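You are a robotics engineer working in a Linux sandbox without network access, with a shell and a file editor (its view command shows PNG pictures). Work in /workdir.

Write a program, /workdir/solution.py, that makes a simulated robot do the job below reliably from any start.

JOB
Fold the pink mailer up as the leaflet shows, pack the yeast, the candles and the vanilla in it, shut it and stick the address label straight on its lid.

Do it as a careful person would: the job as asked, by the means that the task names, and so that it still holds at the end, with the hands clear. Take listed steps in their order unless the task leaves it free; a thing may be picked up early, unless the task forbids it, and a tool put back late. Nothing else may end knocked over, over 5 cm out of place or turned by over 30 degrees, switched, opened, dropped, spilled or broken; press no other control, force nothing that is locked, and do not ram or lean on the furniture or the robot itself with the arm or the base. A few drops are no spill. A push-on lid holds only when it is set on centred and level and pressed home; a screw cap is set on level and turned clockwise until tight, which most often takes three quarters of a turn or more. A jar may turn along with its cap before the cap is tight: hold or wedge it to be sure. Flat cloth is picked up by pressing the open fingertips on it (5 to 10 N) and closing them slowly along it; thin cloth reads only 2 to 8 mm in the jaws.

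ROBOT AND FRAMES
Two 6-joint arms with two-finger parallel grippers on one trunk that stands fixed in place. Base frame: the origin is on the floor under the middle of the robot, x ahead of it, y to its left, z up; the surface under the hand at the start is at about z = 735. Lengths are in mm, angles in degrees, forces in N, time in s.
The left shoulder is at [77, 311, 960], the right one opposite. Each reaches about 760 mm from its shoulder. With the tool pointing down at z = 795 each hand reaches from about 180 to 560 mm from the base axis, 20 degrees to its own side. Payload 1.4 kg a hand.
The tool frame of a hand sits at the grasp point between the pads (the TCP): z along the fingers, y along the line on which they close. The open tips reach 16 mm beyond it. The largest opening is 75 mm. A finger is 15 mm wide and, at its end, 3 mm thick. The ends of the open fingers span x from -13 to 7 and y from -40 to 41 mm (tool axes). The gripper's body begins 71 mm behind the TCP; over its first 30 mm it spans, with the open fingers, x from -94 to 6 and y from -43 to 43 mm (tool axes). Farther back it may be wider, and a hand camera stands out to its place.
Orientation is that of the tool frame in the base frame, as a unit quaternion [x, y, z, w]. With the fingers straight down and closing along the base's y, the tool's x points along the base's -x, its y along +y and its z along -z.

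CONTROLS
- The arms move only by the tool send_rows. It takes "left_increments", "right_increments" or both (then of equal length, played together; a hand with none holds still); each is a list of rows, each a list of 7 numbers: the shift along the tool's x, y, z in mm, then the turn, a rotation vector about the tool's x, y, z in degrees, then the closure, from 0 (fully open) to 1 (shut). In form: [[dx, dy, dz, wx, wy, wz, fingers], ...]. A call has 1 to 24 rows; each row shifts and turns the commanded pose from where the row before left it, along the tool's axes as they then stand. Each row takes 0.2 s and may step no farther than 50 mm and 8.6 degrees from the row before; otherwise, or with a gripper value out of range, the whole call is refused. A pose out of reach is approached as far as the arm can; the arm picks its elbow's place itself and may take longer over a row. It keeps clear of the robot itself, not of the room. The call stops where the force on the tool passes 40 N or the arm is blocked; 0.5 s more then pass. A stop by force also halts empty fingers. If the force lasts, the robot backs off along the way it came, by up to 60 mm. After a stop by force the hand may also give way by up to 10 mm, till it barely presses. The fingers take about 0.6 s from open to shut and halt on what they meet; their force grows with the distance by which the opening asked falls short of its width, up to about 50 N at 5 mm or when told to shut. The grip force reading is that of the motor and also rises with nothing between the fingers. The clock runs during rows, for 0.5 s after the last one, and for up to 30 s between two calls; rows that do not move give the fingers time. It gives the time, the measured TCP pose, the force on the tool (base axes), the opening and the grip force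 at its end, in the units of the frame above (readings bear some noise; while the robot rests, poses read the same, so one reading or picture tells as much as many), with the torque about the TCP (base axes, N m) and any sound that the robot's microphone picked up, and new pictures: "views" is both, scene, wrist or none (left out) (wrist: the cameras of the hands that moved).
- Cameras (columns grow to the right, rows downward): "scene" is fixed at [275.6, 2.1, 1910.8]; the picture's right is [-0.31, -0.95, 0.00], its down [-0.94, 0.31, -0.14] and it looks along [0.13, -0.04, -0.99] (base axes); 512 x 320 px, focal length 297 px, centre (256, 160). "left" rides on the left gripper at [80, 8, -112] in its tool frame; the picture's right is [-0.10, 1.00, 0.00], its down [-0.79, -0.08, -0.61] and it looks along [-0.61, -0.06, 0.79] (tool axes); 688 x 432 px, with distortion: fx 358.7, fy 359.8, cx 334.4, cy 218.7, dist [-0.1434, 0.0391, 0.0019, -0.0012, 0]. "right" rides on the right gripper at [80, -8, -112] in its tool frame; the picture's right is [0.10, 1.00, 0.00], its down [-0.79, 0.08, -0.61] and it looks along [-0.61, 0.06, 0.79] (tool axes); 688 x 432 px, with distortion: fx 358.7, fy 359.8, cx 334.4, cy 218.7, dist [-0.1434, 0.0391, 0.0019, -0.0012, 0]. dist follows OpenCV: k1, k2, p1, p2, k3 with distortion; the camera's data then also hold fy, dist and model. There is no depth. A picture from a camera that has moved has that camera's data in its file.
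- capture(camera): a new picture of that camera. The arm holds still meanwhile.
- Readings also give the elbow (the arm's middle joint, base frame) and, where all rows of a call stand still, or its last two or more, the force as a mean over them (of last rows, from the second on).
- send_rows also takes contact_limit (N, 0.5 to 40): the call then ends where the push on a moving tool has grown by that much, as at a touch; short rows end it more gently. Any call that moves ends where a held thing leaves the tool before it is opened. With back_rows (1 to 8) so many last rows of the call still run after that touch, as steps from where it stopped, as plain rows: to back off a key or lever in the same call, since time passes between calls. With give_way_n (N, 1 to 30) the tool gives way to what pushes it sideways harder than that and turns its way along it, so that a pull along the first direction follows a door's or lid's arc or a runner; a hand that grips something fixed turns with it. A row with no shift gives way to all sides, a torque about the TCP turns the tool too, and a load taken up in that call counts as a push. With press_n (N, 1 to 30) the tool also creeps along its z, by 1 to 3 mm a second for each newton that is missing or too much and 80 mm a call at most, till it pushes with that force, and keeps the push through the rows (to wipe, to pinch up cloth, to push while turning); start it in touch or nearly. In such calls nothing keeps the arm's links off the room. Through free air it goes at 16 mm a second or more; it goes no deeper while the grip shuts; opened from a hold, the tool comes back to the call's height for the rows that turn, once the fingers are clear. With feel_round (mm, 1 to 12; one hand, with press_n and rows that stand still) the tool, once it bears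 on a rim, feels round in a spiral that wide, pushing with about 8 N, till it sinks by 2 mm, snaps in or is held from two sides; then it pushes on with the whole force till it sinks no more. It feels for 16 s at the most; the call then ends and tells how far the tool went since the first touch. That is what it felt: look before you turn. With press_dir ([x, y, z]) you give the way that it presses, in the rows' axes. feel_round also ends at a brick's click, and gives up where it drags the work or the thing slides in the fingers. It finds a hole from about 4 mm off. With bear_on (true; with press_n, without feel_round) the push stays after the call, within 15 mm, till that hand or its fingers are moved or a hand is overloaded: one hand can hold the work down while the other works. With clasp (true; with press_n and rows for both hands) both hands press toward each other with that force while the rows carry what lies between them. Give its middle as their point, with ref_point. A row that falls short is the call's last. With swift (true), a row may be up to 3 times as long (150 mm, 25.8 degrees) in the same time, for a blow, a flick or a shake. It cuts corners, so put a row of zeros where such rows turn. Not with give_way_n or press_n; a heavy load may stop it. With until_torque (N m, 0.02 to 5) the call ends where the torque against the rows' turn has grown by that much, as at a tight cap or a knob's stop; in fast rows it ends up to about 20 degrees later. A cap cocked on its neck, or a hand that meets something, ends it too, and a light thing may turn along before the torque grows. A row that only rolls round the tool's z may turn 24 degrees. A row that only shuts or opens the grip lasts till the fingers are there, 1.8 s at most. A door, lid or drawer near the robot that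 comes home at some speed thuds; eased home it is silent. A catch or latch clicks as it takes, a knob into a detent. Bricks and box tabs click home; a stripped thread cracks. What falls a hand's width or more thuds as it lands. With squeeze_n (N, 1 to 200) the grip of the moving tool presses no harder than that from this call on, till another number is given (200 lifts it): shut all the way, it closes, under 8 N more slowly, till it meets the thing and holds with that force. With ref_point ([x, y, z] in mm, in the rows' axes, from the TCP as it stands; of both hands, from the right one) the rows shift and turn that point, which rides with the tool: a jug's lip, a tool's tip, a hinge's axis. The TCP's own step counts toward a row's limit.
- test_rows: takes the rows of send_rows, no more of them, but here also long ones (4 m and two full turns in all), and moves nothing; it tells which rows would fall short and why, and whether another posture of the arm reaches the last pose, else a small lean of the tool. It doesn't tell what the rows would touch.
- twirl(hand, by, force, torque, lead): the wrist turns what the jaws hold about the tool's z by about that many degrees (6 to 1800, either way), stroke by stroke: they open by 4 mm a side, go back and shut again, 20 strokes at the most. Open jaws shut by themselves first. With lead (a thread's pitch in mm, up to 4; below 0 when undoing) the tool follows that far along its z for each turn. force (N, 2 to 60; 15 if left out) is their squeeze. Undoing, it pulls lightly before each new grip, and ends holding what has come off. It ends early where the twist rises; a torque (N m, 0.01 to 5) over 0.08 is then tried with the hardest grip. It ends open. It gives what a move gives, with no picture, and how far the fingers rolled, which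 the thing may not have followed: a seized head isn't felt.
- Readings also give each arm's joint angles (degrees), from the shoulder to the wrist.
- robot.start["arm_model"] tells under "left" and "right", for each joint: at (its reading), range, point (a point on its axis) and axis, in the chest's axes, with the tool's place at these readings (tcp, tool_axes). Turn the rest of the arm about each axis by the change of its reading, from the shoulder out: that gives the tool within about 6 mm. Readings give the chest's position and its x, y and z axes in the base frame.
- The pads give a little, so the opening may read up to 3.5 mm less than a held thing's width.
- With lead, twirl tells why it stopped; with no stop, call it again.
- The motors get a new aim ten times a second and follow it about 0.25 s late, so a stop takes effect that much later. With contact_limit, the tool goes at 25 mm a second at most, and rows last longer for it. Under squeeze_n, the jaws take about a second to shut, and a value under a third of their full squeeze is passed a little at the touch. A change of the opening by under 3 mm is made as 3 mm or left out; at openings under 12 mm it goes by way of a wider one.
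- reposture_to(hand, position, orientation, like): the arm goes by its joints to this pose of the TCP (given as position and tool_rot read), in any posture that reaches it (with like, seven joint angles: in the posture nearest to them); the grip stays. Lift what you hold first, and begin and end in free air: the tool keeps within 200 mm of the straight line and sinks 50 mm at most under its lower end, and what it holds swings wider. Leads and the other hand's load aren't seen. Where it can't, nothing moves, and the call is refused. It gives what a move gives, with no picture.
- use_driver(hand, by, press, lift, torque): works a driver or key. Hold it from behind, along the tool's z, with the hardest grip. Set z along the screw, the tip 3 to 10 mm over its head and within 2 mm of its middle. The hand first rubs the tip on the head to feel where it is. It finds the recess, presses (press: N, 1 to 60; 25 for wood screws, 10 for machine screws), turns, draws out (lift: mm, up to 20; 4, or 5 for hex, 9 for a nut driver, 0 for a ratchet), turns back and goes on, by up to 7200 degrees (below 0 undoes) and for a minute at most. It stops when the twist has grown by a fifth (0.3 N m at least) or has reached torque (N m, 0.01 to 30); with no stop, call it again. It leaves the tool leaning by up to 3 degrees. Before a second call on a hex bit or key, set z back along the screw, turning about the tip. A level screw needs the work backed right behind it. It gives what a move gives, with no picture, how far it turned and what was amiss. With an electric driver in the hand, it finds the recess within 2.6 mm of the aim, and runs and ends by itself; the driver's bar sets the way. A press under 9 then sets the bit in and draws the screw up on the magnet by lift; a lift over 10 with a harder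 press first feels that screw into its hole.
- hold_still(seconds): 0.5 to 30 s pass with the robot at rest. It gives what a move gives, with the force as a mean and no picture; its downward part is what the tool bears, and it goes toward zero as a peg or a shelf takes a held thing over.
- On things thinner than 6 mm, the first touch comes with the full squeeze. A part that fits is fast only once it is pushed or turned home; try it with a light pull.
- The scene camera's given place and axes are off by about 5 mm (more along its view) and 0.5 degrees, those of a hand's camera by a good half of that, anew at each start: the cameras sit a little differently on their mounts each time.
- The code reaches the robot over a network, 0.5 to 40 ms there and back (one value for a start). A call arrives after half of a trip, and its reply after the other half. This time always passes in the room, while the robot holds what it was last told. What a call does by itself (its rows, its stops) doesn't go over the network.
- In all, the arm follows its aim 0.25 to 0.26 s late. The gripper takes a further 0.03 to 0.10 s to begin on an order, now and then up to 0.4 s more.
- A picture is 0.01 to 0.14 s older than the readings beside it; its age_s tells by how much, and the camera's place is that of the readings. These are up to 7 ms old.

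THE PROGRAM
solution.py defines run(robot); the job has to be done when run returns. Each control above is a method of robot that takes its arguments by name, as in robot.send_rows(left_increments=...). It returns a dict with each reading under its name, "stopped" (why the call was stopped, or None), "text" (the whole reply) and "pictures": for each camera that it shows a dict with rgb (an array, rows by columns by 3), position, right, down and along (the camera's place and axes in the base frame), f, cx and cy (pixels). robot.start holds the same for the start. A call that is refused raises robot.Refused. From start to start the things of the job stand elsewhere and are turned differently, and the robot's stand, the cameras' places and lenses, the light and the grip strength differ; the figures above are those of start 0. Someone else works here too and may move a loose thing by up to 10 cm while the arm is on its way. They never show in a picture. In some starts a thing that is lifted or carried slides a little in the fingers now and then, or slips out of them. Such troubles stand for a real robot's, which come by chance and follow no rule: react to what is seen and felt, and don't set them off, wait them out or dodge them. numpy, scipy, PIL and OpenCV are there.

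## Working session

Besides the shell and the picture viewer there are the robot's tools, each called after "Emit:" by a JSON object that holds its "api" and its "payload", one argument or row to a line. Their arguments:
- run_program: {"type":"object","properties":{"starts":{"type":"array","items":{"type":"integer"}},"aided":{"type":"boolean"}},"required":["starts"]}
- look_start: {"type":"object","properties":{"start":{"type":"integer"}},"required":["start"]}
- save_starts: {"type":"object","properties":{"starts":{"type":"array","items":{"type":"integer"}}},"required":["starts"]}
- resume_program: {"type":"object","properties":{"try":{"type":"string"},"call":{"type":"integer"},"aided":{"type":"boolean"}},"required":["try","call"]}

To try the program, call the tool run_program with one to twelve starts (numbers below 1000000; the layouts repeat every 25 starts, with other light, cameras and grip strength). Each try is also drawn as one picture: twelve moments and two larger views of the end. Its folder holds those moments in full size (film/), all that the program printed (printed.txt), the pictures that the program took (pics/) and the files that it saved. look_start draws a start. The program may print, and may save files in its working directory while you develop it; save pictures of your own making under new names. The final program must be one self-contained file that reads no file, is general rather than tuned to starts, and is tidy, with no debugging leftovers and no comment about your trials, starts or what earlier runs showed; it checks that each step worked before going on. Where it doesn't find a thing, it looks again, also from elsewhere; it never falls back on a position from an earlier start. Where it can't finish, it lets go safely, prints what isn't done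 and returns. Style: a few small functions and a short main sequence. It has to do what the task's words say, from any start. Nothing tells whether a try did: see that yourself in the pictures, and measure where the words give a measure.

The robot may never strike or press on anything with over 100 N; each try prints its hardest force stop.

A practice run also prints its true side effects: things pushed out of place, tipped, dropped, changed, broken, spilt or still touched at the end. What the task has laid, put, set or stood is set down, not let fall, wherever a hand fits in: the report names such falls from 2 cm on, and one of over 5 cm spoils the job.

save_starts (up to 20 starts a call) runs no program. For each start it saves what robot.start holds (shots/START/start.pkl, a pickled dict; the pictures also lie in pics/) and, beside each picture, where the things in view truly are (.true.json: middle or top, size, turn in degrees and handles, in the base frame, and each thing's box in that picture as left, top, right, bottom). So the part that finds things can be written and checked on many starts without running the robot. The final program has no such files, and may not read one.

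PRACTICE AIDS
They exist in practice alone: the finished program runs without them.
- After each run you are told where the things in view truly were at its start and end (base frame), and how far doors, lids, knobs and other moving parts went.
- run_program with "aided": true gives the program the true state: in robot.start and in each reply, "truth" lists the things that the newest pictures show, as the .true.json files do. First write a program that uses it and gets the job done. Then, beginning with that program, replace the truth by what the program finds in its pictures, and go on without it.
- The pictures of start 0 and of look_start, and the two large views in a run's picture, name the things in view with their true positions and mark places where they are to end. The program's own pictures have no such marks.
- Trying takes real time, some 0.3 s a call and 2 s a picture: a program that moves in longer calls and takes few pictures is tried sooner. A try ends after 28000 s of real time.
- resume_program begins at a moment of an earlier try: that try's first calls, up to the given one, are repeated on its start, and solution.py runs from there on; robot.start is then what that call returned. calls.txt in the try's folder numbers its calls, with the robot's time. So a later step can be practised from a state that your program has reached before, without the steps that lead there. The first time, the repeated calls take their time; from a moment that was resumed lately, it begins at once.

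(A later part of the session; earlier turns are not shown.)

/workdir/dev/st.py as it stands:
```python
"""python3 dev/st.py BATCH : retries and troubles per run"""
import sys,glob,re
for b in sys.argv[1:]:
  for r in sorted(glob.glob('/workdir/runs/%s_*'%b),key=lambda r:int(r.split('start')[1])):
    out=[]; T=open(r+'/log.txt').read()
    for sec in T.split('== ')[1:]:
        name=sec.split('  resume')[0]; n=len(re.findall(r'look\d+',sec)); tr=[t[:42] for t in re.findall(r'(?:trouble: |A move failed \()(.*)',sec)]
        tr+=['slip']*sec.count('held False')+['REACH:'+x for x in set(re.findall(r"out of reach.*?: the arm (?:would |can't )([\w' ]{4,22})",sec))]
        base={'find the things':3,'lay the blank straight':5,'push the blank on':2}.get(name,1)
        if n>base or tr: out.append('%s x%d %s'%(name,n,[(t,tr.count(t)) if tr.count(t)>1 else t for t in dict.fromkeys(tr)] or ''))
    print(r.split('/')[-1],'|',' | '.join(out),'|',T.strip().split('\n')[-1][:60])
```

```bash
cd /workdir; wc -l src/*; python3 dev/st.py 104
```

```text
  406 src/a_core.py
   55 src/b_blank.py
  160 src/c2_look.py
  243 src/c_see.py
  147 src/d2_set.py
  250 src/d_fold.py
  165 src/e_pack.py
  116 src/f_lid.py
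   95 src/g_label.py
  204 src/h_main.py
   16 src/i_run.py
 1857 total
104_start100 | move the cartons aside x0 ['the left hand came down on something); goi'] | lay the blank straight x6  | lift the lid x2 ['the back wall slipped out of the fingers);', 'slip'] | turn the box x2  | END t=1565 M460,-22 y22 t0
104_start101 | crease the front wall x2 ['stopped in row 7 (right hand): the force o'] | pack the cartons x2  | turn the box x2  | END t=1474 M471,-13 y20 t0
104_start112 | lay the blank straight x9  | turn the box x2  | END t=1999 M472,-17 y23 t0
104_start1010 | lay the blank straight x7  | turn the box x2  | END t=1566 M466,-36 y22 t0
104_start1011 | crease the front wall x2 ['stopped in row 8 (left hand): the force on'] | pack the cartons x2  | fold the left wing x8 ['the left hand does not reach [608. 183. 85', 'the left hand does not reach [611. 182. 85', 'the left hand does not reach [612. 181. 85', 'the left hand does not reach [613. 181. 85', 'the left hand does not reach [614. 182. 85', 'the left hand does not reach [615. 183. 85', 'the left hand does not reach [616. 183. 85', 'the left hand does not reach [617. 183. 85'] | FAILED fold the left wing #1055 the fold stays at 1 degrees 
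104_start1016 | turn the box x2  | END t=1432 M467,-10 y24 t0
104_start1022 | turn the box x2  | END t=1493 M467,-28 y23 t0
104_start1023 | crease the front wall x2 ['slip'] | turn the box x2  | END t=1503 M454,-43 y19 t0
104_start1024 | crease the front wall x3 [('slip', 2)] | raise the back wall x3  | turn the box x2  | END t=1577 M461,-27 y22 t0
104_start1054 | turn the box x2  | END t=1512 M471,-9 y22 t0
104_start1063 | lock the right wall x5 [('the right hand fell short); going on.', 22), ("the side wall's tabs did not click); going", 5), ('the left hand fell short); going on.', 2), "REACH:meet the robot's body"] | FAILED lock the right wall #1057 stopped in row 2 (left hand
104_start1187 | lay the blank straight x10  | crease the left wall x3  | lift the lid x5 [('the back wall slipped out of the fingers);', 4), ('slip', 4)] | raise the back wall x3  | turn the box x2  | END t=2347 M470,-33 y24 t0
```

```bash
cd /workdir; awk '/^== lock the right/{p=1} p' runs/104_start1063/log.txt | cut -c1-220 | head -120
```

```text
== lock the right wall  resume call 703  t=1266
  #707 clamped l tip -17,93,50 err -2,-2,-0 F 1,-0,19 w 8.9 M419,-40 y-2 t0 B=88 F=88 Li=89 Lo=90 Lt=91 eLB=90 eLF=90 eRF=89
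  #711 side 27 r tip 23,237,15 err -1,3,1 F 0,4,1 w 0.0 M419,-40 y-2 t0 F=88 Li=89 Lo=90 Lt=91 Ri=23 eLB=90 eLF=90
  #712 side 40 r tip 24,222,39 err 0,-2,1 F 1,3,0 w 0.0 M419,-39 y-2 t0 F=88 Li=89 Lo=90 Lt=91 Ri=38 Rt=8 eLB=90 eLF=90
  #713 side 53 r tip 25,206,65 err 1,-4,4 F 1,2,-1 w 0.0 M420,-39 y-2 t0 F=88 Li=89 Lo=90 Lt=91 Ri=41 Ro=11 Rt=10 eLB=90 eLF=90
  #714 side 67 r tip 26,190,87 err 2,-1,2 F 2,1,-1 w 0.0 M419,-39 y-2 t1 F=88 Li=89 Lo=90 Lt=91 Ri=42 Ro=21 Rt=12 eLB=90 eLF=90
  #715 side 80 r tip 27,165,103 err 3,-1,-0 F 1,1,-1 w 0.0 M419,-39 y-2 t0 F=88 Li=89 Lo=90 Lt=91 Ri=45 Ro=33 Rt=13 eLB=90 eLF=90
  #716 side 93 r tip 27,167,111 err 3,-2,0 F -0,2,-1 w 56.1 M419,-39 y-2 t0 F=88 Li=89 Lo=90 Lt=91 Ri=45 Ro=49 Rt=12 eLB=90 eLF=90
  #717 side 107 r tip 26,147,113 err 2,-2,-2 F -1,1,1 w 72.3 M419,-39 y-2 t0 Li=89 Lo=90 Lt=91 Ri=45 Ro=62 Rt=11 eLB=90 eLF=90 eRB=88
  #718 side 120 r tip 25,116,115 err 1,-5,-0 F -1,1,0 w 72.3 M419,-39 y-2 t0 Li=89 Lo=90 Lt=91 Ri=39 Ro=81 Rt=9 eLB=90 eLF=90 eRB=89
  #719 side 133 r tip 22,97,107 err -2,-4,-1 F -2,2,0 w 72.3 M419,-39 y-2 t0 Li=89 Lo=90 Lt=91 Ri=39 Ro=90 Rt=9 eLB=90 eLF=90 eRB=90
  #720 side 146 r tip 19,90,95 err -5,-1,-2 F -1,1,1 w 72.3 M419,-39 y-2 t0 Li=89 Lo=90 Lt=91 Ri=47 Ro=90 Rt=13 eLB=90 eLF=90 eRB=90
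  #721 side 160 r tip 18,84,85 err -6,2,-0 F -1,1,2 w 66.3 M419,-39 y-2 t0 Li=89 Lo=90 Lt=91 Ri=57 Ro=90 Rt=14 eLB=90 eLF=90 eRB=90
  #722 side 173 r tip 16,77,74 err -9,2,-1 F -1,1,2 w 60.1 M419,-39 y-2 t0 Li=89 Lo=90 Lt=91 Ri=71 Ro=90 Rt=14 eLB=90 eLF=90 eRB=90 eRF=90
  #723 side 186 r tip 15,74,57 err -10,-1,-7 F 0,5,5 w 56.4 M419,-39 y-2 t0 Li=89 Lo=90 Lt=91 Ri=94 Ro=90 Rt=13 eLB=90 eLF=90 eRB=90 eRF=90
  #724 side 200 r tip 12,75,53 err -14,-1,-3 F -1,3,2 w 52.5 M419,-39 y-2 t0 Li=89 Lo=90 Lt=91 Ri=104 Ro=90 Rt=12 eLB=90 eLF=90 eRB=90 eRF=90
  #725 side 213 r tip 10,77,47 err -18,-3,-1 F 0,2,2 w 48.5 M419,-39 y-2 t0 Li=89 Lo=90 Lt=91 Ri=115 Ro=90 Rt=11 eLB=90 eLF=90 eRB=90 eRF=90
  #726 side 226 r tip 9,80,39 err -20,-2,-1 F -1,1,2 w 43.2 M419,-39 y-2 t0 Li=89 Lo=90 Lt=91 Ri=126 Ro=90 Rt=10 eLB=90 eLF=90 eRB=90 eRF=90
  #727 side 240 r tip 10,84,34 err -20,-2,2 F -1,1,1 w 36.6 M419,-39 y-2 t0 Li=89 Lo=90 Lt=91 Ri=136 Ro=90 Rt=10 eLB=90 eLF=90 eRB=90 eRF=90
  #728 side 240 r tip 10,84,34 err -20,-2,1 F -1,1,2 w 36.6 M419,-39 y-2 t0 Li=89 Lo=90 Lt=91 Ri=136 Ro=90 Rt=9 eLB=90 eLF=90 eRB=90 eRF=90
  #729 side 240 r tip 11,84,33 err -19,-2,1 F 0,0,1 w 36.6 M419,-39 y-2 t0 Li=89 Lo=90 Lt=91 Ri=136 Ro=90 Rt=9 eLB=90 eLF=90 eRB=90 eRF=90
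  #732 pinched w 9.2 F [-2.7 -3.8  2.8] at [ 9.9 96.8 31.6] 90.4 57.7 121.8 tab 92.0 4.2 clicks 2
  #734 leant w 18.2 F [1.9 2.9 1. ] at [-52.2  96.2  30.6] 90.4 47.5 124.7 tab 84.0 5.8 clicks 2
  #735 TEXT stopped in row 3 (right hand): the held thing left the tool; the commanded pose is now the measured one
  #736 TEXT stopped in row 1 (right hand): the held thing left the tool; the commanded pose is now the measured one
  #738 TEXT stopped in row 4 (right hand): the held thing left the tool; the commanded pose is now the measured one
  #739 TEXT right hand out of reach, row 14 (row 14: the arm would meet the robot's body; short by 9.0 mm and 2.0 degrees)
A move failed (the right hand fell short); going on.
  #739 eased w 10.6 F [ 2.  10.6 25. ] at [-62.9 104.5   9.5] 90.0 68.3 111.7 tab 92.0 3.1 clicks 2
  #741 leant w 17.8 F [ 0.6 13.1 17.3] at [-61.5 102.2  15.1] 89.6 71.1 103.6 tab 85.6 3.2 clicks 2
  #743 TEXT right hand out of reach, row 2 (row 2: the arm would meet the robot's body; short by 9.0 mm and 2.0 degrees)
A move failed (the right hand fell short); going on.
  #743 eased w 10.9 F [-0.2 16.4 21.4] at [-64.1 107.4  10. ] 89.7 78.8 101.5 tab 92.0 1.9 clicks 2
  #744 TEXT heard: click, click
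  #745 leant w 18.5 F [ 0.5 12.4 15.4] at [-61.4 107.1  15.5] 89.7 82.5 97.8 tab 91.9 1.4 clicks 4
  #748 leant w 17.2 F [ 1.3 13.7 15.1] at [-61.7 105.9  15.6] 89.7 82.8 97.5 tab 91.9 1.4 clicks 4
  #751 leant w 19.1 F [ 0.7 11.5 15.6] at [-62.1 106.2  15.7] 89.7 83.8 96.5 tab 91.9 1.3 clicks 4
  #754 leant w 18.2 F [ 0.2 12.2 15.6] at [-61.2 105.7  15.2] 89.6 84.8 95.6 tab 92.0 1.2 clicks 4
  #757 leant w 17.8 F [ 1.3 12.8 14.7] at [-61.1 105.8  15.6] 89.6 85.4 95.0 tab 92.0 1.1 clicks 4
A move failed (the side wall's tabs did not click); going on.
  #759 TEXT right hand out of reach, row 1 (row 1: the arm would meet the robot's body; short by 6.0 mm and 1.0 degrees)
  #759 TEXT stopped in row 2 (right hand): the held thing left the tool; the commanded pose is now the measured one
A move failed (the right hand fell short); going on.
#776 look22 [410.9 -63.9  -4.2] off [-1.1 -0.9  0.1] F=89 B=89 eLF=90 eLB=90 Lo=90 Lt=91 Li=88 eRF=90 eRB=90 Ro=90(-5) Rt=85(-46) Ri=95(-5) 
  #782 clamped l tip -17,91,50 err -2,-4,0 F -2,1,18 w 8.9 M412,-66 y-4 t0 Ri=95 Rt=85
  #786 side 170 r tip 25,70,77 err 1,-0,3 F -0,4,-2 w 74.9 M412,-66 y-4 t0 Ri=95 Rt=84
  #787 side 184 r tip 25,68,72 err -0,3,1 F -2,6,4 w 74.9 M412,-66 y-4 t0 Ri=95 Rt=84
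  #788 side 198 r tip -3,77,34 err -30,1,-23 F -1,0,0 w 56.4 M412,-66 y-4 t0 Ri=95 Rt=84
  #789 side 212 r tip -9,81,46 err -37,1,-3 F 1,1,0 w 50.2 M412,-66 y-4 t0 Ri=95 Rt=84
  #790 side 226 r tip 1,85,46 err -28,3,6 F 0,1,1 w 43.2 M412,-66 y-4 t0 Ri=95 Rt=84
  #791 side 226 r tip 2,85,41 err -27,3,0 F -1,1,-0 w 43.2 M412,-66 y-4 t0 Ri=95 Rt=84
  #792 side 240 r tip 11,88,41 err -19,2,9 F -0,1,1 w 39.3 M412,-66 y-4 t0 Ri=95 Rt=84
  #793 side 240 r tip 11,86,33 err -19,-0,1 F -3,1,0 w 39.3 M412,-66 y-4 t0 Ri=95 Rt=84
  #794 side 240 r tip 10,87,32 err -20,0,-1 F 0,1,0 w 39.3 M412,-66 y-4 t0 Ri=95 Rt=84
  #795 side 240 r tip 10,88,35 err -20,2,2 F 1,-2,-2 w 39.3 M412,-66 y-4 t0 Ri=95 Rt=84
  #798 pinched w 9.2 F [-1.7 -3.7  3.4] at [26.  95.8 37.9] 90.4 83.9 96.5 tab 92.0 1.2 clicks 4
  #800 leant w 18.5 F [ 0.4  2.7 -1.4] at [-41.1 100.3  32.2] 89.7 82.7 97.1 tab 91.3 1.4 clicks 4
  #802 TEXT right hand out of reach, row 15 (row 15: the arm would meet the robot's body; short by 10.0 mm and 2.0 degrees)
A move failed (the right hand fell short); going on.
  #802 eased w 10.9 F [ 1.4  9.3 21.3] at [-50.6 104.7   9.6] 89.7 81.9 98.4 tab 91.9 1.5 clicks 4
  #804 leant w 17.8 F [ 4.8  8.1 13.9] at [-53.2 106.2  16.2] 89.7 83.4 97.0 tab 92.0 1.3 clicks 4
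  #805 TEXT stopped in row 3 (right hand): the held thing left the tool; the commanded pose is now the measured one
  #807 TEXT right hand out of reach, row 13 (row 13: the arm would meet the robot's body; short by 11.0 mm and 2.0 degrees)
A move failed (the right hand fell short); going on.
  #807 eased w 11.6 F [ 0.8  7.8 24.4] at [-56.3 106.9  10.5] 89.7 84.4 96.0 tab 92.0 1.2 clicks 4
  #809 leant w 17.2 F [ 2.4  8.5 11.4] at [-54.2 106.4  16.2] 89.6 84.9 95.0 tab 91.4 1.2 clicks 4
  #812 leant w 17.2 F [ 1.1  8.4 12.9] at [-53.1 106.2  16.1] 89.5 85.3 94.1 tab 90.8 1.1 clicks 4
  #815 leant w 18.2 F [ 1.4  7.9 15.7] at [-55.2 107.1  16.1] 89.6 87.2 93.2 tab 92.0 0.9 clicks 4
  #818 leant w 17.8 F [ 2.   8.3 13.3] at [-53.3 106.8  16. ] 89.6 88.1 91.4 tab 90.9 0.8 clicks 4
  #821 leant w 17.2 F [ 1.7  8.2 12.4] at [-53.9 106.2  15.9] 89.6 89.1 90.6 tab 91.1 0.7 clicks 4
A move failed (the side wall's tabs did not click); going on.
  #823 TEXT right hand out of reach, row 1 (row 1: the arm would meet the robot's body; short by 3.0 mm and 0.0 degrees)
  #823 TEXT stopped in row 2 (right hand): the held thing left the tool; the commanded pose is now the measured one
A move failed (the right hand fell short); going on.
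#840 look23 [407.  -79.6  -4.5] off [-0.9 -0.6 -0.3] F=89 B=90 eLF=90 eLB=90 Lo=90 Lt=90 Li=89 eRF=90 eRB=90 Ro=90 Rt=88(-51) Ri=91(-13) 
  #845 clamped l tip -16,94,50 err -1,-2,-0 F -1,0,17 w 8.9 M408,-80 y-4 t0
  #849 side 175 r tip 25,68,74 err 1,2,1 F -2,5,-1 w 74.9 M408,-80 y-4 t0
  #850 side 188 r tip -3,75,38 err -28,-0,-26 F -0,1,-0 w 56.4 M408,-80 y-4 t0
  #851 side 201 r tip -7,76,53 err -34,-0,-2 F 1,0,-0 w 53.5 M408,-80 y-4 t0
  #852 side 214 r tip -6,81,48 err -34,1,0 F -1,0,1 w 49.5 M408,-80 y-4 t0
  #853 side 227 r tip 3,82,48 err -26,-0,9 F -1,1,0 w 45.5 M408,-80 y-4 t0
  #854 side 227 r tip 3,83,40 err -26,1,0 F -2,1,-0 w 45.5 M408,-80 y-4 t0
  #855 side 240 r tip 11,87,40 err -19,0,7 F -1,1,0 w 39.3 M408,-80 y-4 t0
  #856 side 240 r tip 10,87,33 err -20,1,1 F -2,0,1 w 39.3 M408,-80 y-4 t0
  #857 side 240 r tip 11,87,34 err -19,0,1 F -2,1,1 w 39.3 M408,-80 y-4 t0
  #858 side 240 r tip 12,86,34 err -18,-0,1 F -1,0,0 w 39.3 M408,-80 y-4 t0
  #861 pinched w 9.2 F [-2.7 -3.3  3.7] at [25.9 96.2 39.8] 90.4 87.9 92.6 tab 92.1 0.7 clicks 4
  #863 leant w 18.5 F [ 1.1  2.  -0.1] at [-41.7 101.   32.2] 89.7 86.7 93.7 tab 92.0 0.9 clicks 4
  #865 TEXT right hand out of reach, row 14 (row 14: the arm would meet the robot's body; short by 11.0 mm and 2.0 degrees)
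A move failed (the right hand fell short); going on.
  #865 eased w 10.9 F [ 1.2  8.1 19.9] at [-50.5 103.9  11.5] 89.7 86.0 94.3 tab 91.9 1.0 clicks 4
  #867 leant w 18.2 F [ 3.6  8.8 11.9] at [-55.3 106.2  16.2] 89.6 87.5 92.9 tab 92.0 0.9 clicks 4
  #869 TEXT right hand out of reach, row 1 (row 1: the arm would meet the robot's body; short by 14.0 mm and 2.0 degrees)
A move failed (the right hand fell short); going on.
  #869 eased w 10.9 F [ 2.5  8.7 10.8] at [-55.3 105.8  15.3] 90.3 88.0 92.4 tab 92.0 0.7 clicks 4
  #871 leant w 18.5 F [3.6 9.4 5.2] at [-54.6 109.5  18. ] 89.6 88.5 91.9 tab 92.0 0.7 clicks 4
  #874 leant w 19.1 F [2.9 7.7 5.5] at [-56.1 109.   18.1] 89.6 88.7 91.7 tab 92.0 0.7 clicks 4
  #877 leant w 18.5 F [2.2 8.4 5. ] at [-56.9 108.5  18.1] 89.6 89.0 91.4 tab 92.0 0.7 clicks 4
  #880 leant w 18.2 F [2.  8.8 8.8] at [-57.6 108.1  18. ] 89.6 89.0 91.3 tab 91.9 0.7 clicks 4
  #883 leant w 18.2 F [2.6 8.5 7.8] at [-57.6 108.3  18.7] 89.6 89.1 91.3 tab 92.0 0.7 clicks 4
A move failed (the side wall's tabs did not click); going on.
  #885 TEXT right hand out of reach, row 1 (row 1: the arm would meet the robot's body; short by 4.0 mm and 1.0 degrees)
A move failed (the right hand fell short); going on.
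  #887 TEXT right hand out of reach, row 1 (row 1: the arm would meet the robot's body; short by 16.0 mm and 0.0 degrees)
A move failed (the right hand fell short); going on.
  #890 TEXT right hand out of reach, row 2 (row 2: the arm would meet the robot's body; short by 6.0 mm and 0.0 degrees)
A move failed (the right hand fell short); going on.
#908 look24 [ 383.4 -113.3   -4.4] off [-1.3  0.6 -0.2] F=90 B=90 eLF=90 eLB=90 Lo=90 Lt=92 Li=87(+3) eRF=90 eRB=90 Ro=90(-5) Rt=84(-46) Ri=96(-6) 
  #914 clamped l tip -14,93,51 err 1,-2,1 F 2,-1,18 w 8.9 M385,-116 y-4 t0 Ri=96 Rt=84
  #918 side 170 r tip 21,70,73 err -3,-0,-0 F -1,5,1 w 74.9 M385,-116 y-4 t0 Ri=96 Rt=84
  #919 side 184 r tip 21,68,70 err -4,3,-2 F -2,5,0 w 74.9 M385,-116 y-4 t0 Ri=96 Rt=84
  #920 side 198 r tip -6,77,30 err -33,1,-27 F -1,1,0 w 54.8 M385,-116 y-4 t0 Ri=96 Rt=84
  #921 side 212 r tip -8,80,46 err -36,-0,-2 F 1,-1,-1 w 51.8 M385,-116 y-4 t0 Ri=96 Rt=84
  #922 side 226 r tip 2,82,47 err -27,1,7 F -2,1,1 w 44.6 M385,-116 y-4 t0 Ri=96 Rt=84
  #923 side 226 r tip 2,83,42 err -27,2,2 F -1,0,-0 w 44.6 M385,-116 y-4 t0 Ri=96 Rt=83
  #924 side 240 r tip 11,87,42 err -19,0,9 F -1,0,-1 w 37.6 M385,-116 y-4 t0 Ri=96 Rt=83
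  #925 side 240 r tip 9,87,33 err -21,1,0 F -1,0,1 w 37.6 M385,-116 y-4 t0 Ri=96 Rt=83
  #926 side 240 r tip 9,88,32 err -21,1,-0 F 0,0,2 w 37.6 M385,-116 y-4 t0 Ri=96 Rt=83
  #927 side 240 r tip 9,87,36 err -21,1,3 F 2,-1,-1 w 37.6 M385,-116 y-4 t0 Ri=96 Rt=83
  #930 pinched w 9.2 F [-1.8 -2.   2.8] at [23.8 96.1 36.6] 90.4 83.4 97.0 tab 92.0 1.3 clicks 4
```

```bash
cd /workdir; cat src/a_core.py src/b_blank.py
```

```text
"""Fold the pink mailer, pack the three cartons into it, shut it and stick the label on its lid.

Lengths are in mm, angles in degrees and forces in N. The mailer's frame has its origin under the middle of its
base, with x toward the lid and y to the left. The steps are listed in STEPS, at the end of the file.
"""

import math
import re
from collections import namedtuple
from contextlib import contextmanager
from functools import lru_cache

import cv2
import numpy as np
from scipy.ndimage import map_coordinates
from scipy.spatial.distance import cdist
from scipy.spatial.transform import Rotation

TABLE = 735.0
CARD = 3.0
X, Y, Z = np.eye(3)
JOINTS = [0, 1, 3, 4, 5, 6]
TIP = np.array([2.0, 0.0, 16.0])  # between the fingertips, from the TCP
CAMERA = np.array([82.0, 0.0, -132.0])  # the middle of a hand's camera, from TIP
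ADRIFT = 32  # rows that fall short by more than this in all end a move

# Where the fingertips are, the tool's axes, and the force that the tips exert.
Pose = namedtuple("Pose", "p R f", defaults=[np.zeros(3)])


class Failed(Exception):
    """A step that could not be done."""


@contextmanager
def tolerating():
    """Let a move fail, where a look at the result follows anyway."""
    try:
        yield
    except Failed as trouble:
        print(f"A move failed ({trouble}); going on.")


def first(items):
    """The first of these that is not None, if any."""
    return next(filter(None, items), None)


def vec(*v):
    return np.array(v, float)


def norm(v):
    return float(np.linalg.norm(v))


def unit(v):
    return np.asarray(v, float) / norm(v)


def without(v, directions):
    return v - sum(d * (v @ d) for d in directions)


def rot(v):
    return cv2.Rodrigues(np.asarray(v, float))[0]


def rotvec(R):
    return Rotation.from_matrix(R).as_rotvec()


def turn(axis, degrees):
    return rot(unit(axis) * math.radians(degrees))


def wrap(angle, full=360):
    return (angle + full / 2) % full - full / 2


def frame(z, x):
    """Tool axes with the fingers along z and the camera's side toward x."""
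    z = unit(z)
    x = unit(np.asarray(x, float) - z * np.dot(z, x))
    return np.stack([x, np.cross(z, x), z], 1)


DOWN = frame(-Z, -X)


def between(a, b, step, swing, least=1):
    """Poses from a (left out) to b, at most step mm and swing degrees apart."""
    w = rotvec(b.R @ a.R.T)
    n = math.ceil(max(least, norm(b.p - a.p) / step, math.degrees(norm(w)) / swing, norm(b.f - a.f) / 2.5))
    return [Pose(a.p + (b.p - a.p) * s, rot(w * s) @ a.R, a.f + (b.f - a.f) * s) for s in np.arange(1, n + 1) / n]


# ---- Moving the arms ----


class Arm:
    """One arm: its kinematics, its calibration and what it was last told."""

    SAG = vec(0, 0.08, 0.0, 0.7, 0.7, 1.5)  # unread give, degrees per N m of weight
    GIVE = np.degrees(1e-3 / vec(80, 80, 80, 10, 10, 10))  # the motors' give, degrees per N mm
    HOME = vec(20, 20, 100, 40, 80, 0)
    BAND = vec(0.26, 0.82, 0.55, 0.58, 0.52, 0.42)  # by how much friction holds each joint back

    def __init__(self, name, start):
        model, chest = start["arm_model"][name], vec(*start["chest position"])
        self.name, self.side = name, 1 if name == "left" else -1
        self.q0 = vec(*model["at"])[JOINTS]
        self.limits = np.array(model["range"])[JOINTS]
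        self.limits[2, 0] = 13  # where the elbow is straight
        self.points = np.array(model["point"])[JOINTS] + chest
        self.axes = [unit(model["axis"][j]) for j in JOINTS]
        self.tool = Rotation.from_matrix(np.array(model["tool_axes"]).T).as_matrix()
        self.tip = vec(*model["tcp"]) + chest + self.tool @ TIP
        self.cal = np.zeros(15)  # joint offsets, base shift, camera shift, camera turn
        self.grip, self.busy = 0.0, False
        self.point = np.zeros(3)  # the point of the hand that poses refer to, from TIP
        self.read(start)
        self.rebase()
        picture = start["pictures"][name]
        p, R, _ = self.reading
        axes = np.stack([picture[k] for k in ("right", "down", "along")], 1)
        self.mount = R.T @ (picture["position"] - p), R.T @ axes

    def read(self, reply):
        key = self.name + "_"
        self.q = vec(*reply[key + "joint angles"])[JOINTS]
        R = Rotation.from_quat(reply[key + "tool_rot"]).as_matrix()
        self.reading = Pose(vec(*reply[key + "position"]) + R @ TIP, R)
        self.force = vec(*reply[key + "wrist_force"])
        self.width = reply[key + "gripper_width"]

    def use(self, point=(0, 0, 0)):
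        """Let poses and pushes refer to this point of the hand."""
        self.point = vec(*point)

    def rebase(self):
        """After a stop the command restarts from where the hand is."""
        self.sent, self.q_aim, self.push = self.tcp(self.q), self.q, np.zeros(3)
        self.bias, self.lag = np.zeros(6), np.zeros(6)
        self.adrift = 0.0  # by how much rows have fallen short since

    def realign(self):
        """Estimate the command of a free hand anew."""
        held_back = self.BAND * self.lag
        self.rebase()
        self.sent = self.tcp(self.q + held_back)

    def sync(self, *held):
        """Make up from now on for the hand's present miss, except along the directions in which it is held."""
        p, R, points, axes = self.chain(self.q)
        J = np.hstack([np.cross(axes, p + R @ self.point - points), axes]).T
        miss = J @ (self.q_aim - self.q)
        miss = np.linalg.solve(J, np.r_[without(miss[:3], held), miss[3:]])
        self.bias += miss
        self.q_aim = self.q_aim - miss

    def chain(self, q):
        R, t, points, axes = np.eye(3), np.zeros(3), [], []
        for axis, point, angle in zip(self.axes, self.points, np.radians(q - self.q0)):
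            points.append(R @ point + t)
            axes.append(R @ axis)
            R = R @ rot(axis * angle)
            t = points[-1] - R @ point
        return R @ self.tip + t, R @ self.tool, np.array(points), np.array(axes)

    def sag(self, q, push=np.zeros(3)):
        """How far the links give, unread, under their weight and the tips' push."""
        p, R, points, axes = self.chain(q)
        centres = np.vstack([(points[1:4] + points[2:5]) / 2, points[5], p + R @ vec(-37, 0, -111)])
        moments = np.cumsum((centres * vec(1.2, 0.9, 0.4, 0.35, 0.7)[:, None])[::-1], 0)[::-1]
        levers = moments - points[1:] * vec(3.55, 2.35, 1.45, 1.05, 0.7)[:, None]
        weight = 9.81 * vec(0, *(axes[1:, 1] * levers[:, 0] - axes[1:, 0] * levers[:, 1]))
        return self.SAG * 1e-3 * (weight - np.cross(axes, p + R @ self.point - points) @ push)

    def true_pose(self, q, cal=None, sag=None):
        cal = self.cal if cal is None else cal
        p, R = self.chain(q + cal[:6] + (self.sag(q, self.push) if sag is None else sag))[:2]
        return Pose(p + cal[6:9], R)

    @property
    def pose(self):
        p, R, _ = self.true_pose(self.q)
        return Pose(p + R @ self.point + self.reading.p - self.chain(self.q)[0], R)

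    @property
    def aim(self):
        p, R, _ = self.true_pose(self.q_aim)
        return Pose(p + R @ self.point, R, self.push)

    def solve(self, pose, q):
        """Joint readings that truly put the tool at pose, and by how much they miss it. At a joint's end the tool's lean gives way."""
        low, high = self.limits.T + [[3], [-3]]
        for i in range(40):
            if i < 3 or i % 4 == 0:
                offset = self.cal[:6] + self.sag(q, pose.f)
            p, R, points, axes = self.chain(q + offset)
            p = p + R @ self.point
            free = np.ones(6, bool)
            for lever in (200, 15):
                miss = np.r_[pose.p - self.cal[6:9] - p, lever * rotvec(pose.R @ R.T)]
                J = np.hstack([np.cross(axes, p - points), lever * axes]).T * free
                step = np.degrees(np.linalg.solve(J.T @ J + 10 * np.eye(6), J.T @ miss))
                free = np.where(step < 0, q > low, q < high)
                if free.all() or i < 12:
                    break
            if norm(miss) < 0.1 or abs(step).max() < 0.003:
                break
            q = np.clip(q + step * min(1, 25 / abs(step).max()), low, high)
        return q, norm(miss)

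    def posture(self, pose):
        return self.solve(pose, self.HOME * vec(self.side, 1, 1, 1, 1, 1))

    def room(self, pose):
        """How many degrees the joints keep from their limits at pose."""
        q, miss = self.posture(pose)
        return abs(q - self.limits.T).min() * (miss < 1)

    def reaches(self, pose):
        """Whether the arm gets there with some room in its joints, and with fingers, camera and wrist clear of the trunk."""
        tip = pose.p - pose.R @ self.point - self.cal[6:9]
        parts = [(tip + pose.R @ spot, size) for spot, size in (((0, 0, 0), 45), (CAMERA, 20), ((-46, 0, -245), 35))]
        return all(p[0] - size > 165 or abs(p[1]) > 460 for p, size in parts) and self.room(pose) > 7

    def command(self, pose):
        q, miss = self.solve(pose, self.q_aim)
        if miss > 3:
            raise Failed(f"the {self.name} hand does not reach {pose.p.round()}")
        return self.steer(q, pose.f)

    def steer(self, q, push=np.zeros(3)):
        """What to tell the arm so that its joints come to q, with friction and the push made up for."""
        self.lag = np.clip(self.lag + (q - self.q_aim) / 0.08, -1, 1)
        self.q_aim, self.push = q, push
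        p, R, points, axes = self.chain(q)
        give = self.GIVE * (np.cross(axes, p + R @ self.point - points) @ push)
        q = q + self.bias + self.BAND * self.lag + give
        return self.tcp(np.clip(q, self.limits[:, 0] + 0.5, self.limits[:, 1] - 0.5))

    def tcp(self, q):
        p, R = self.chain(q)[:2]
        return Pose(p - R @ TIP, R)

    def row(self, target):
        """The row that takes the command on to target."""
        (p, R, _), self.sent = self.sent, target
        return [*np.r_[R.T @ (target.p - p), np.degrees(rotvec(R.T @ target.R))].round(5).tolist(), self.grip]


class Bot:
    """Both arms, moved in true base coordinates."""

    def __init__(self, robot):
        self.robot, self.last, self.clicks = robot, robot.start, 0
        self.left, self.right = self.arms = Arm("left", robot.start), Arm("right", robot.start)
        self.scene_camera = robot.start["pictures"]["scene"]["position"]

    @property
    def origin(self):
        """Where the robot stands, in the frame in which the scene camera sees things."""
        return (self.left.cal[6:9] + self.right.cal[6:9]) / 2

    def note(self, reply):
        self.last = reply
        self.clicks += sum(line.count("click") for line in reply["text"].split("\n") if line.startswith("heard"))
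        for arm in self.arms:
            arm.read(reply)
            for line in re.findall(arm.name + " hand out of reach.*", reply["text"]):
                short = re.findall(r"short by ([\d.]+) mm and ([\d.]+)", line) or [(10, 0)]
                arm.adrift += 1 + max(float(mm) + 3 * float(degrees) for mm, degrees in short) + ADRIFT * ("would meet" in line)

    def send(self, targets, **options):
        """Send lists of commands, one for each arm and all of one length. A grip that merely shifts does not end it."""
        count, done = len(next(iter(targets.values()))), 0
        for _ in range(count + 5):
            rows, index = {arm.name + "_increments": [] for arm in targets}, []
            for i in range(done, count):
                n = max(len(between(arm.sent, steps[i], 49, 8.5)) for arm, steps in targets.items())
                if len(index) + n > 24:
                    break
                index += [i] * n
                for arm, steps in targets.items():
                    rows[arm.name + "_increments"] += map(arm.row, between(arm.sent, steps[i], 49, 8.5, n))
            self.note(self.robot.send_rows(**rows, **options))
            stop, done = self.last["stopped"], index[-1] + 1
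            if stop:
                if "held thing left" not in stop:
                    break
                done = index[int(re.search(r"row (\d+)", stop)[1]) - 1]
                targets = {arm: targets.get(arm, [arm.sent] * count) for arm in self.arms}
                for arm in self.arms:
                    arm.sent = arm.tcp(arm.q)
            if done == count or any(arm.adrift > ADRIFT for arm in targets):
                return
        for arm in self.arms:
            arm.rebase()
            arm.busy |= arm in targets
        raise Failed(stop)

    def play(self, paths, **options):
        """Take each hand through its list of poses."""
        before = {arm: (arm.q_aim, arm.push) for arm in paths}
        try:
            targets = {arm: [arm.command(pose) for pose in poses] for arm, poses in paths.items()}
        except Failed:
            for arm in paths:
                arm.q_aim, arm.push = before[arm]
            raise
        for arm in paths:
            arm.busy = True
        self.send(targets, **options)
        for arm in paths:
            if arm.adrift > ADRIFT:
                arm.rebase()
                arm.adrift = 1
                raise Failed(f"the {arm.name} hand fell short")

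    def path(self, arm, poses, step):
        out, at = [], arm.aim
        for pose in poses:
            out += between(at, pose, step, min(6.0, step))
            at = pose
        return out

    def go(self, arm, *poses, step=35, grip=None, **options):
        if grip is not None:
            arm.grip = grip
        self.play({arm: self.path(arm, poses, step)}, **options)

    def travel(self, arm, pose, grip=None):
        """Take a raised hand to pose by turning its joints evenly, never dipping on the way."""
        goal, miss = arm.posture(pose)
        if miss > 3:
            raise Failed(f"the {arm.name} hand does not reach {pose.p.round()}")
        if grip is not None:
            arm.grip = grip
        arm.bias *= 0
        for _ in range(3):
            if arm.adrift:
                arm.realign()
            start, steps = arm.aim.p, []
            n = math.ceil(max(0.1, abs(goal - arm.q_aim).max() / 6, norm(pose.p - start) / 38))
            for q, floor in zip(np.linspace(arm.q_aim, goal, n + 1)[1:], np.linspace(start[2], pose.p[2], n + 1)[1:]):
                p, R, _ = arm.true_pose(q)
                p = p + R @ arm.point
                raised, miss = arm.solve(Pose(vec(p[0], p[1], max(p[2], floor)), R), q)
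                steps.append(raised if miss < 1 else q)
            self.send({arm: [arm.steer(q) for q in steps]})
            if not arm.adrift:
                return

    def land(self, arm, pose, back=12 * Z):
        """Bring a free hand exactly to pose, coming from pose + back."""
        near, short = Pose(pose.p + back, pose.R), np.inf
        for allowed in (14, 8, 5):
            self.play({arm: self.path(arm, [near], 35) + between(near, pose, 14, 6)})
            miss = arm.pose.p - pose.p
            short = min(short, miss @ unit(back))
            if short > allowed:
                raise Failed(f"the {arm.name} hand came down on something")
            arm.sync()
            if norm(miss) < 1.5:
                break

    def follow(self, arm, *poses, step=8):
        """Go through poses one by one, making up for the load met on the way."""
        for pose in poses:
            self.go(arm, pose, step=step)
            arm.sync()

    def jaws(self, arm, opening, rows=3, **options):
        arm.grip = 1 - opening / 75
        self.send({arm: [arm.sent] * rows}, **options)

    def wait(self, seconds):
        self.note(self.robot.hold_still(seconds=seconds))


def hand(camera, ahead=0, outward=0):
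    """Tool axes: fingers down with the camera at that bearing, then the wrist leant so many degrees toward x and y."""
    return rot(np.radians([-outward, ahead, 0])) @ frame(-Z, turn(Z, camera) @ X)


class Place:
    """A frame on the table; with side -1 its y is mirrored, so that one recipe serves both sides."""

    def __init__(self, x, y, heading, side=1):
        self.origin, self.heading, self.side = vec(x, y, TABLE), heading, side
        self.axes = turn(Z, heading) * vec(1, side, 1)

    def toward(self, arm):
        return Place(*self.origin[:2], self.heading, arm.side)

    def world(self, p):
        return self.origin + np.asarray(p, float) @ self.axes.T

    def local(self, p):
        return (p - self.origin) @ self.axes

    def __call__(self, p, R, f=(0, 0, 0)):
        return Pose(self.world(p), self.axes @ R * vec(1, self.side, 1), self.axes @ f)


# ---- The blank ----


def mirrored(points):
    return points + [(x, -y) for x, y in points[::-1]]


def panel_table():
    """For each panel of the flat blank: its parent, a point of its crease, the way out from there and its outline."""
    panels = {
        "base": (None, (0, 0), (1, 0), mirrored([(-61.5, 98), (61.5, 98)])),
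        "front": ("base", (-61.5, 0), (-1, 0), mirrored([(-130.5, 95), (-61.5, 95)])),
        "back": ("base", (61.5, 0), (1, 0), mirrored([(61.5, 95), (130.5, 95)])),
        "lid": ("back", (130.5, 0), (1, 0), mirrored([(130.5, 87.5), (248, 87.5)])),
        "flap": ("lid", (248, 0), (1, 0), mirrored([(248, 82.3), (290, 82.3), (304, 76.5), (310.5, 62)])),
    }
    ear = [(65, 95), (65, 152.5), (112, 152.5), (126, 127), (128, 95)]
    wing = [(130.5, 87.5), (138, 108.5), (147, 120), (156, 129), (183, 146.5), (221, 146.5), (241.5, 87.5)]
    for side in (1, -1):
        for name, parent, outline in (
            ("front ear", "front", [(-x, y) for x, y in ear[::-1]]),
            ("back ear", "back", ear),
            ("wing", "lid", wing),
            ("outer", "base", [(-63, 98), (-63, 167), (63, 167), (63, 98)]),
            ("top", ("outer", side), [(-58.5, 167), (-58.5, 174), (58.5, 174), (58.5, 167)]),
            ("inner", ("top", side), [(-58.5, 174), (-55.5, 241), (55.5, 241), (58.5, 174)]),
        ):
            panels[name, side] = parent, (0, side * outline[0][1]), (0, side), [(x, side * y) for x, y in outline][::side]
    return panels


PANELS = panel_table()
FOLDS = list(PANELS)[1:]


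def lift(folds, name):
    """The turn and shift that take a panel from where it lay flat to where these fold angles put it."""
    parent, hinge, out, _ = PANELS[name]
    if parent is None:
        return np.eye(3), np.zeros(3)
    R, t = lift(folds, parent)
    hinge, fold = vec(*hinge, CARD / 2), turn((out[1], -out[0], 0), folds.get(name, 0))
    return R @ fold, R @ (hinge - fold @ hinge) + t


@lru_cache(1)
def shadow(angles):
    """Points on the table under the edges of the panels, when the folds have these angles."""
    points = []
    for name, (*_, outline) in PANELS.items():
        R, t = lift(dict(zip(FOLDS, angles)), name)
        points += [np.linspace(a, b, 8) @ R.T[:2] + t for a, b in zip(outline, outline[1:] + outline[:1])]
    return np.vstack(points) * (X + Y)
```

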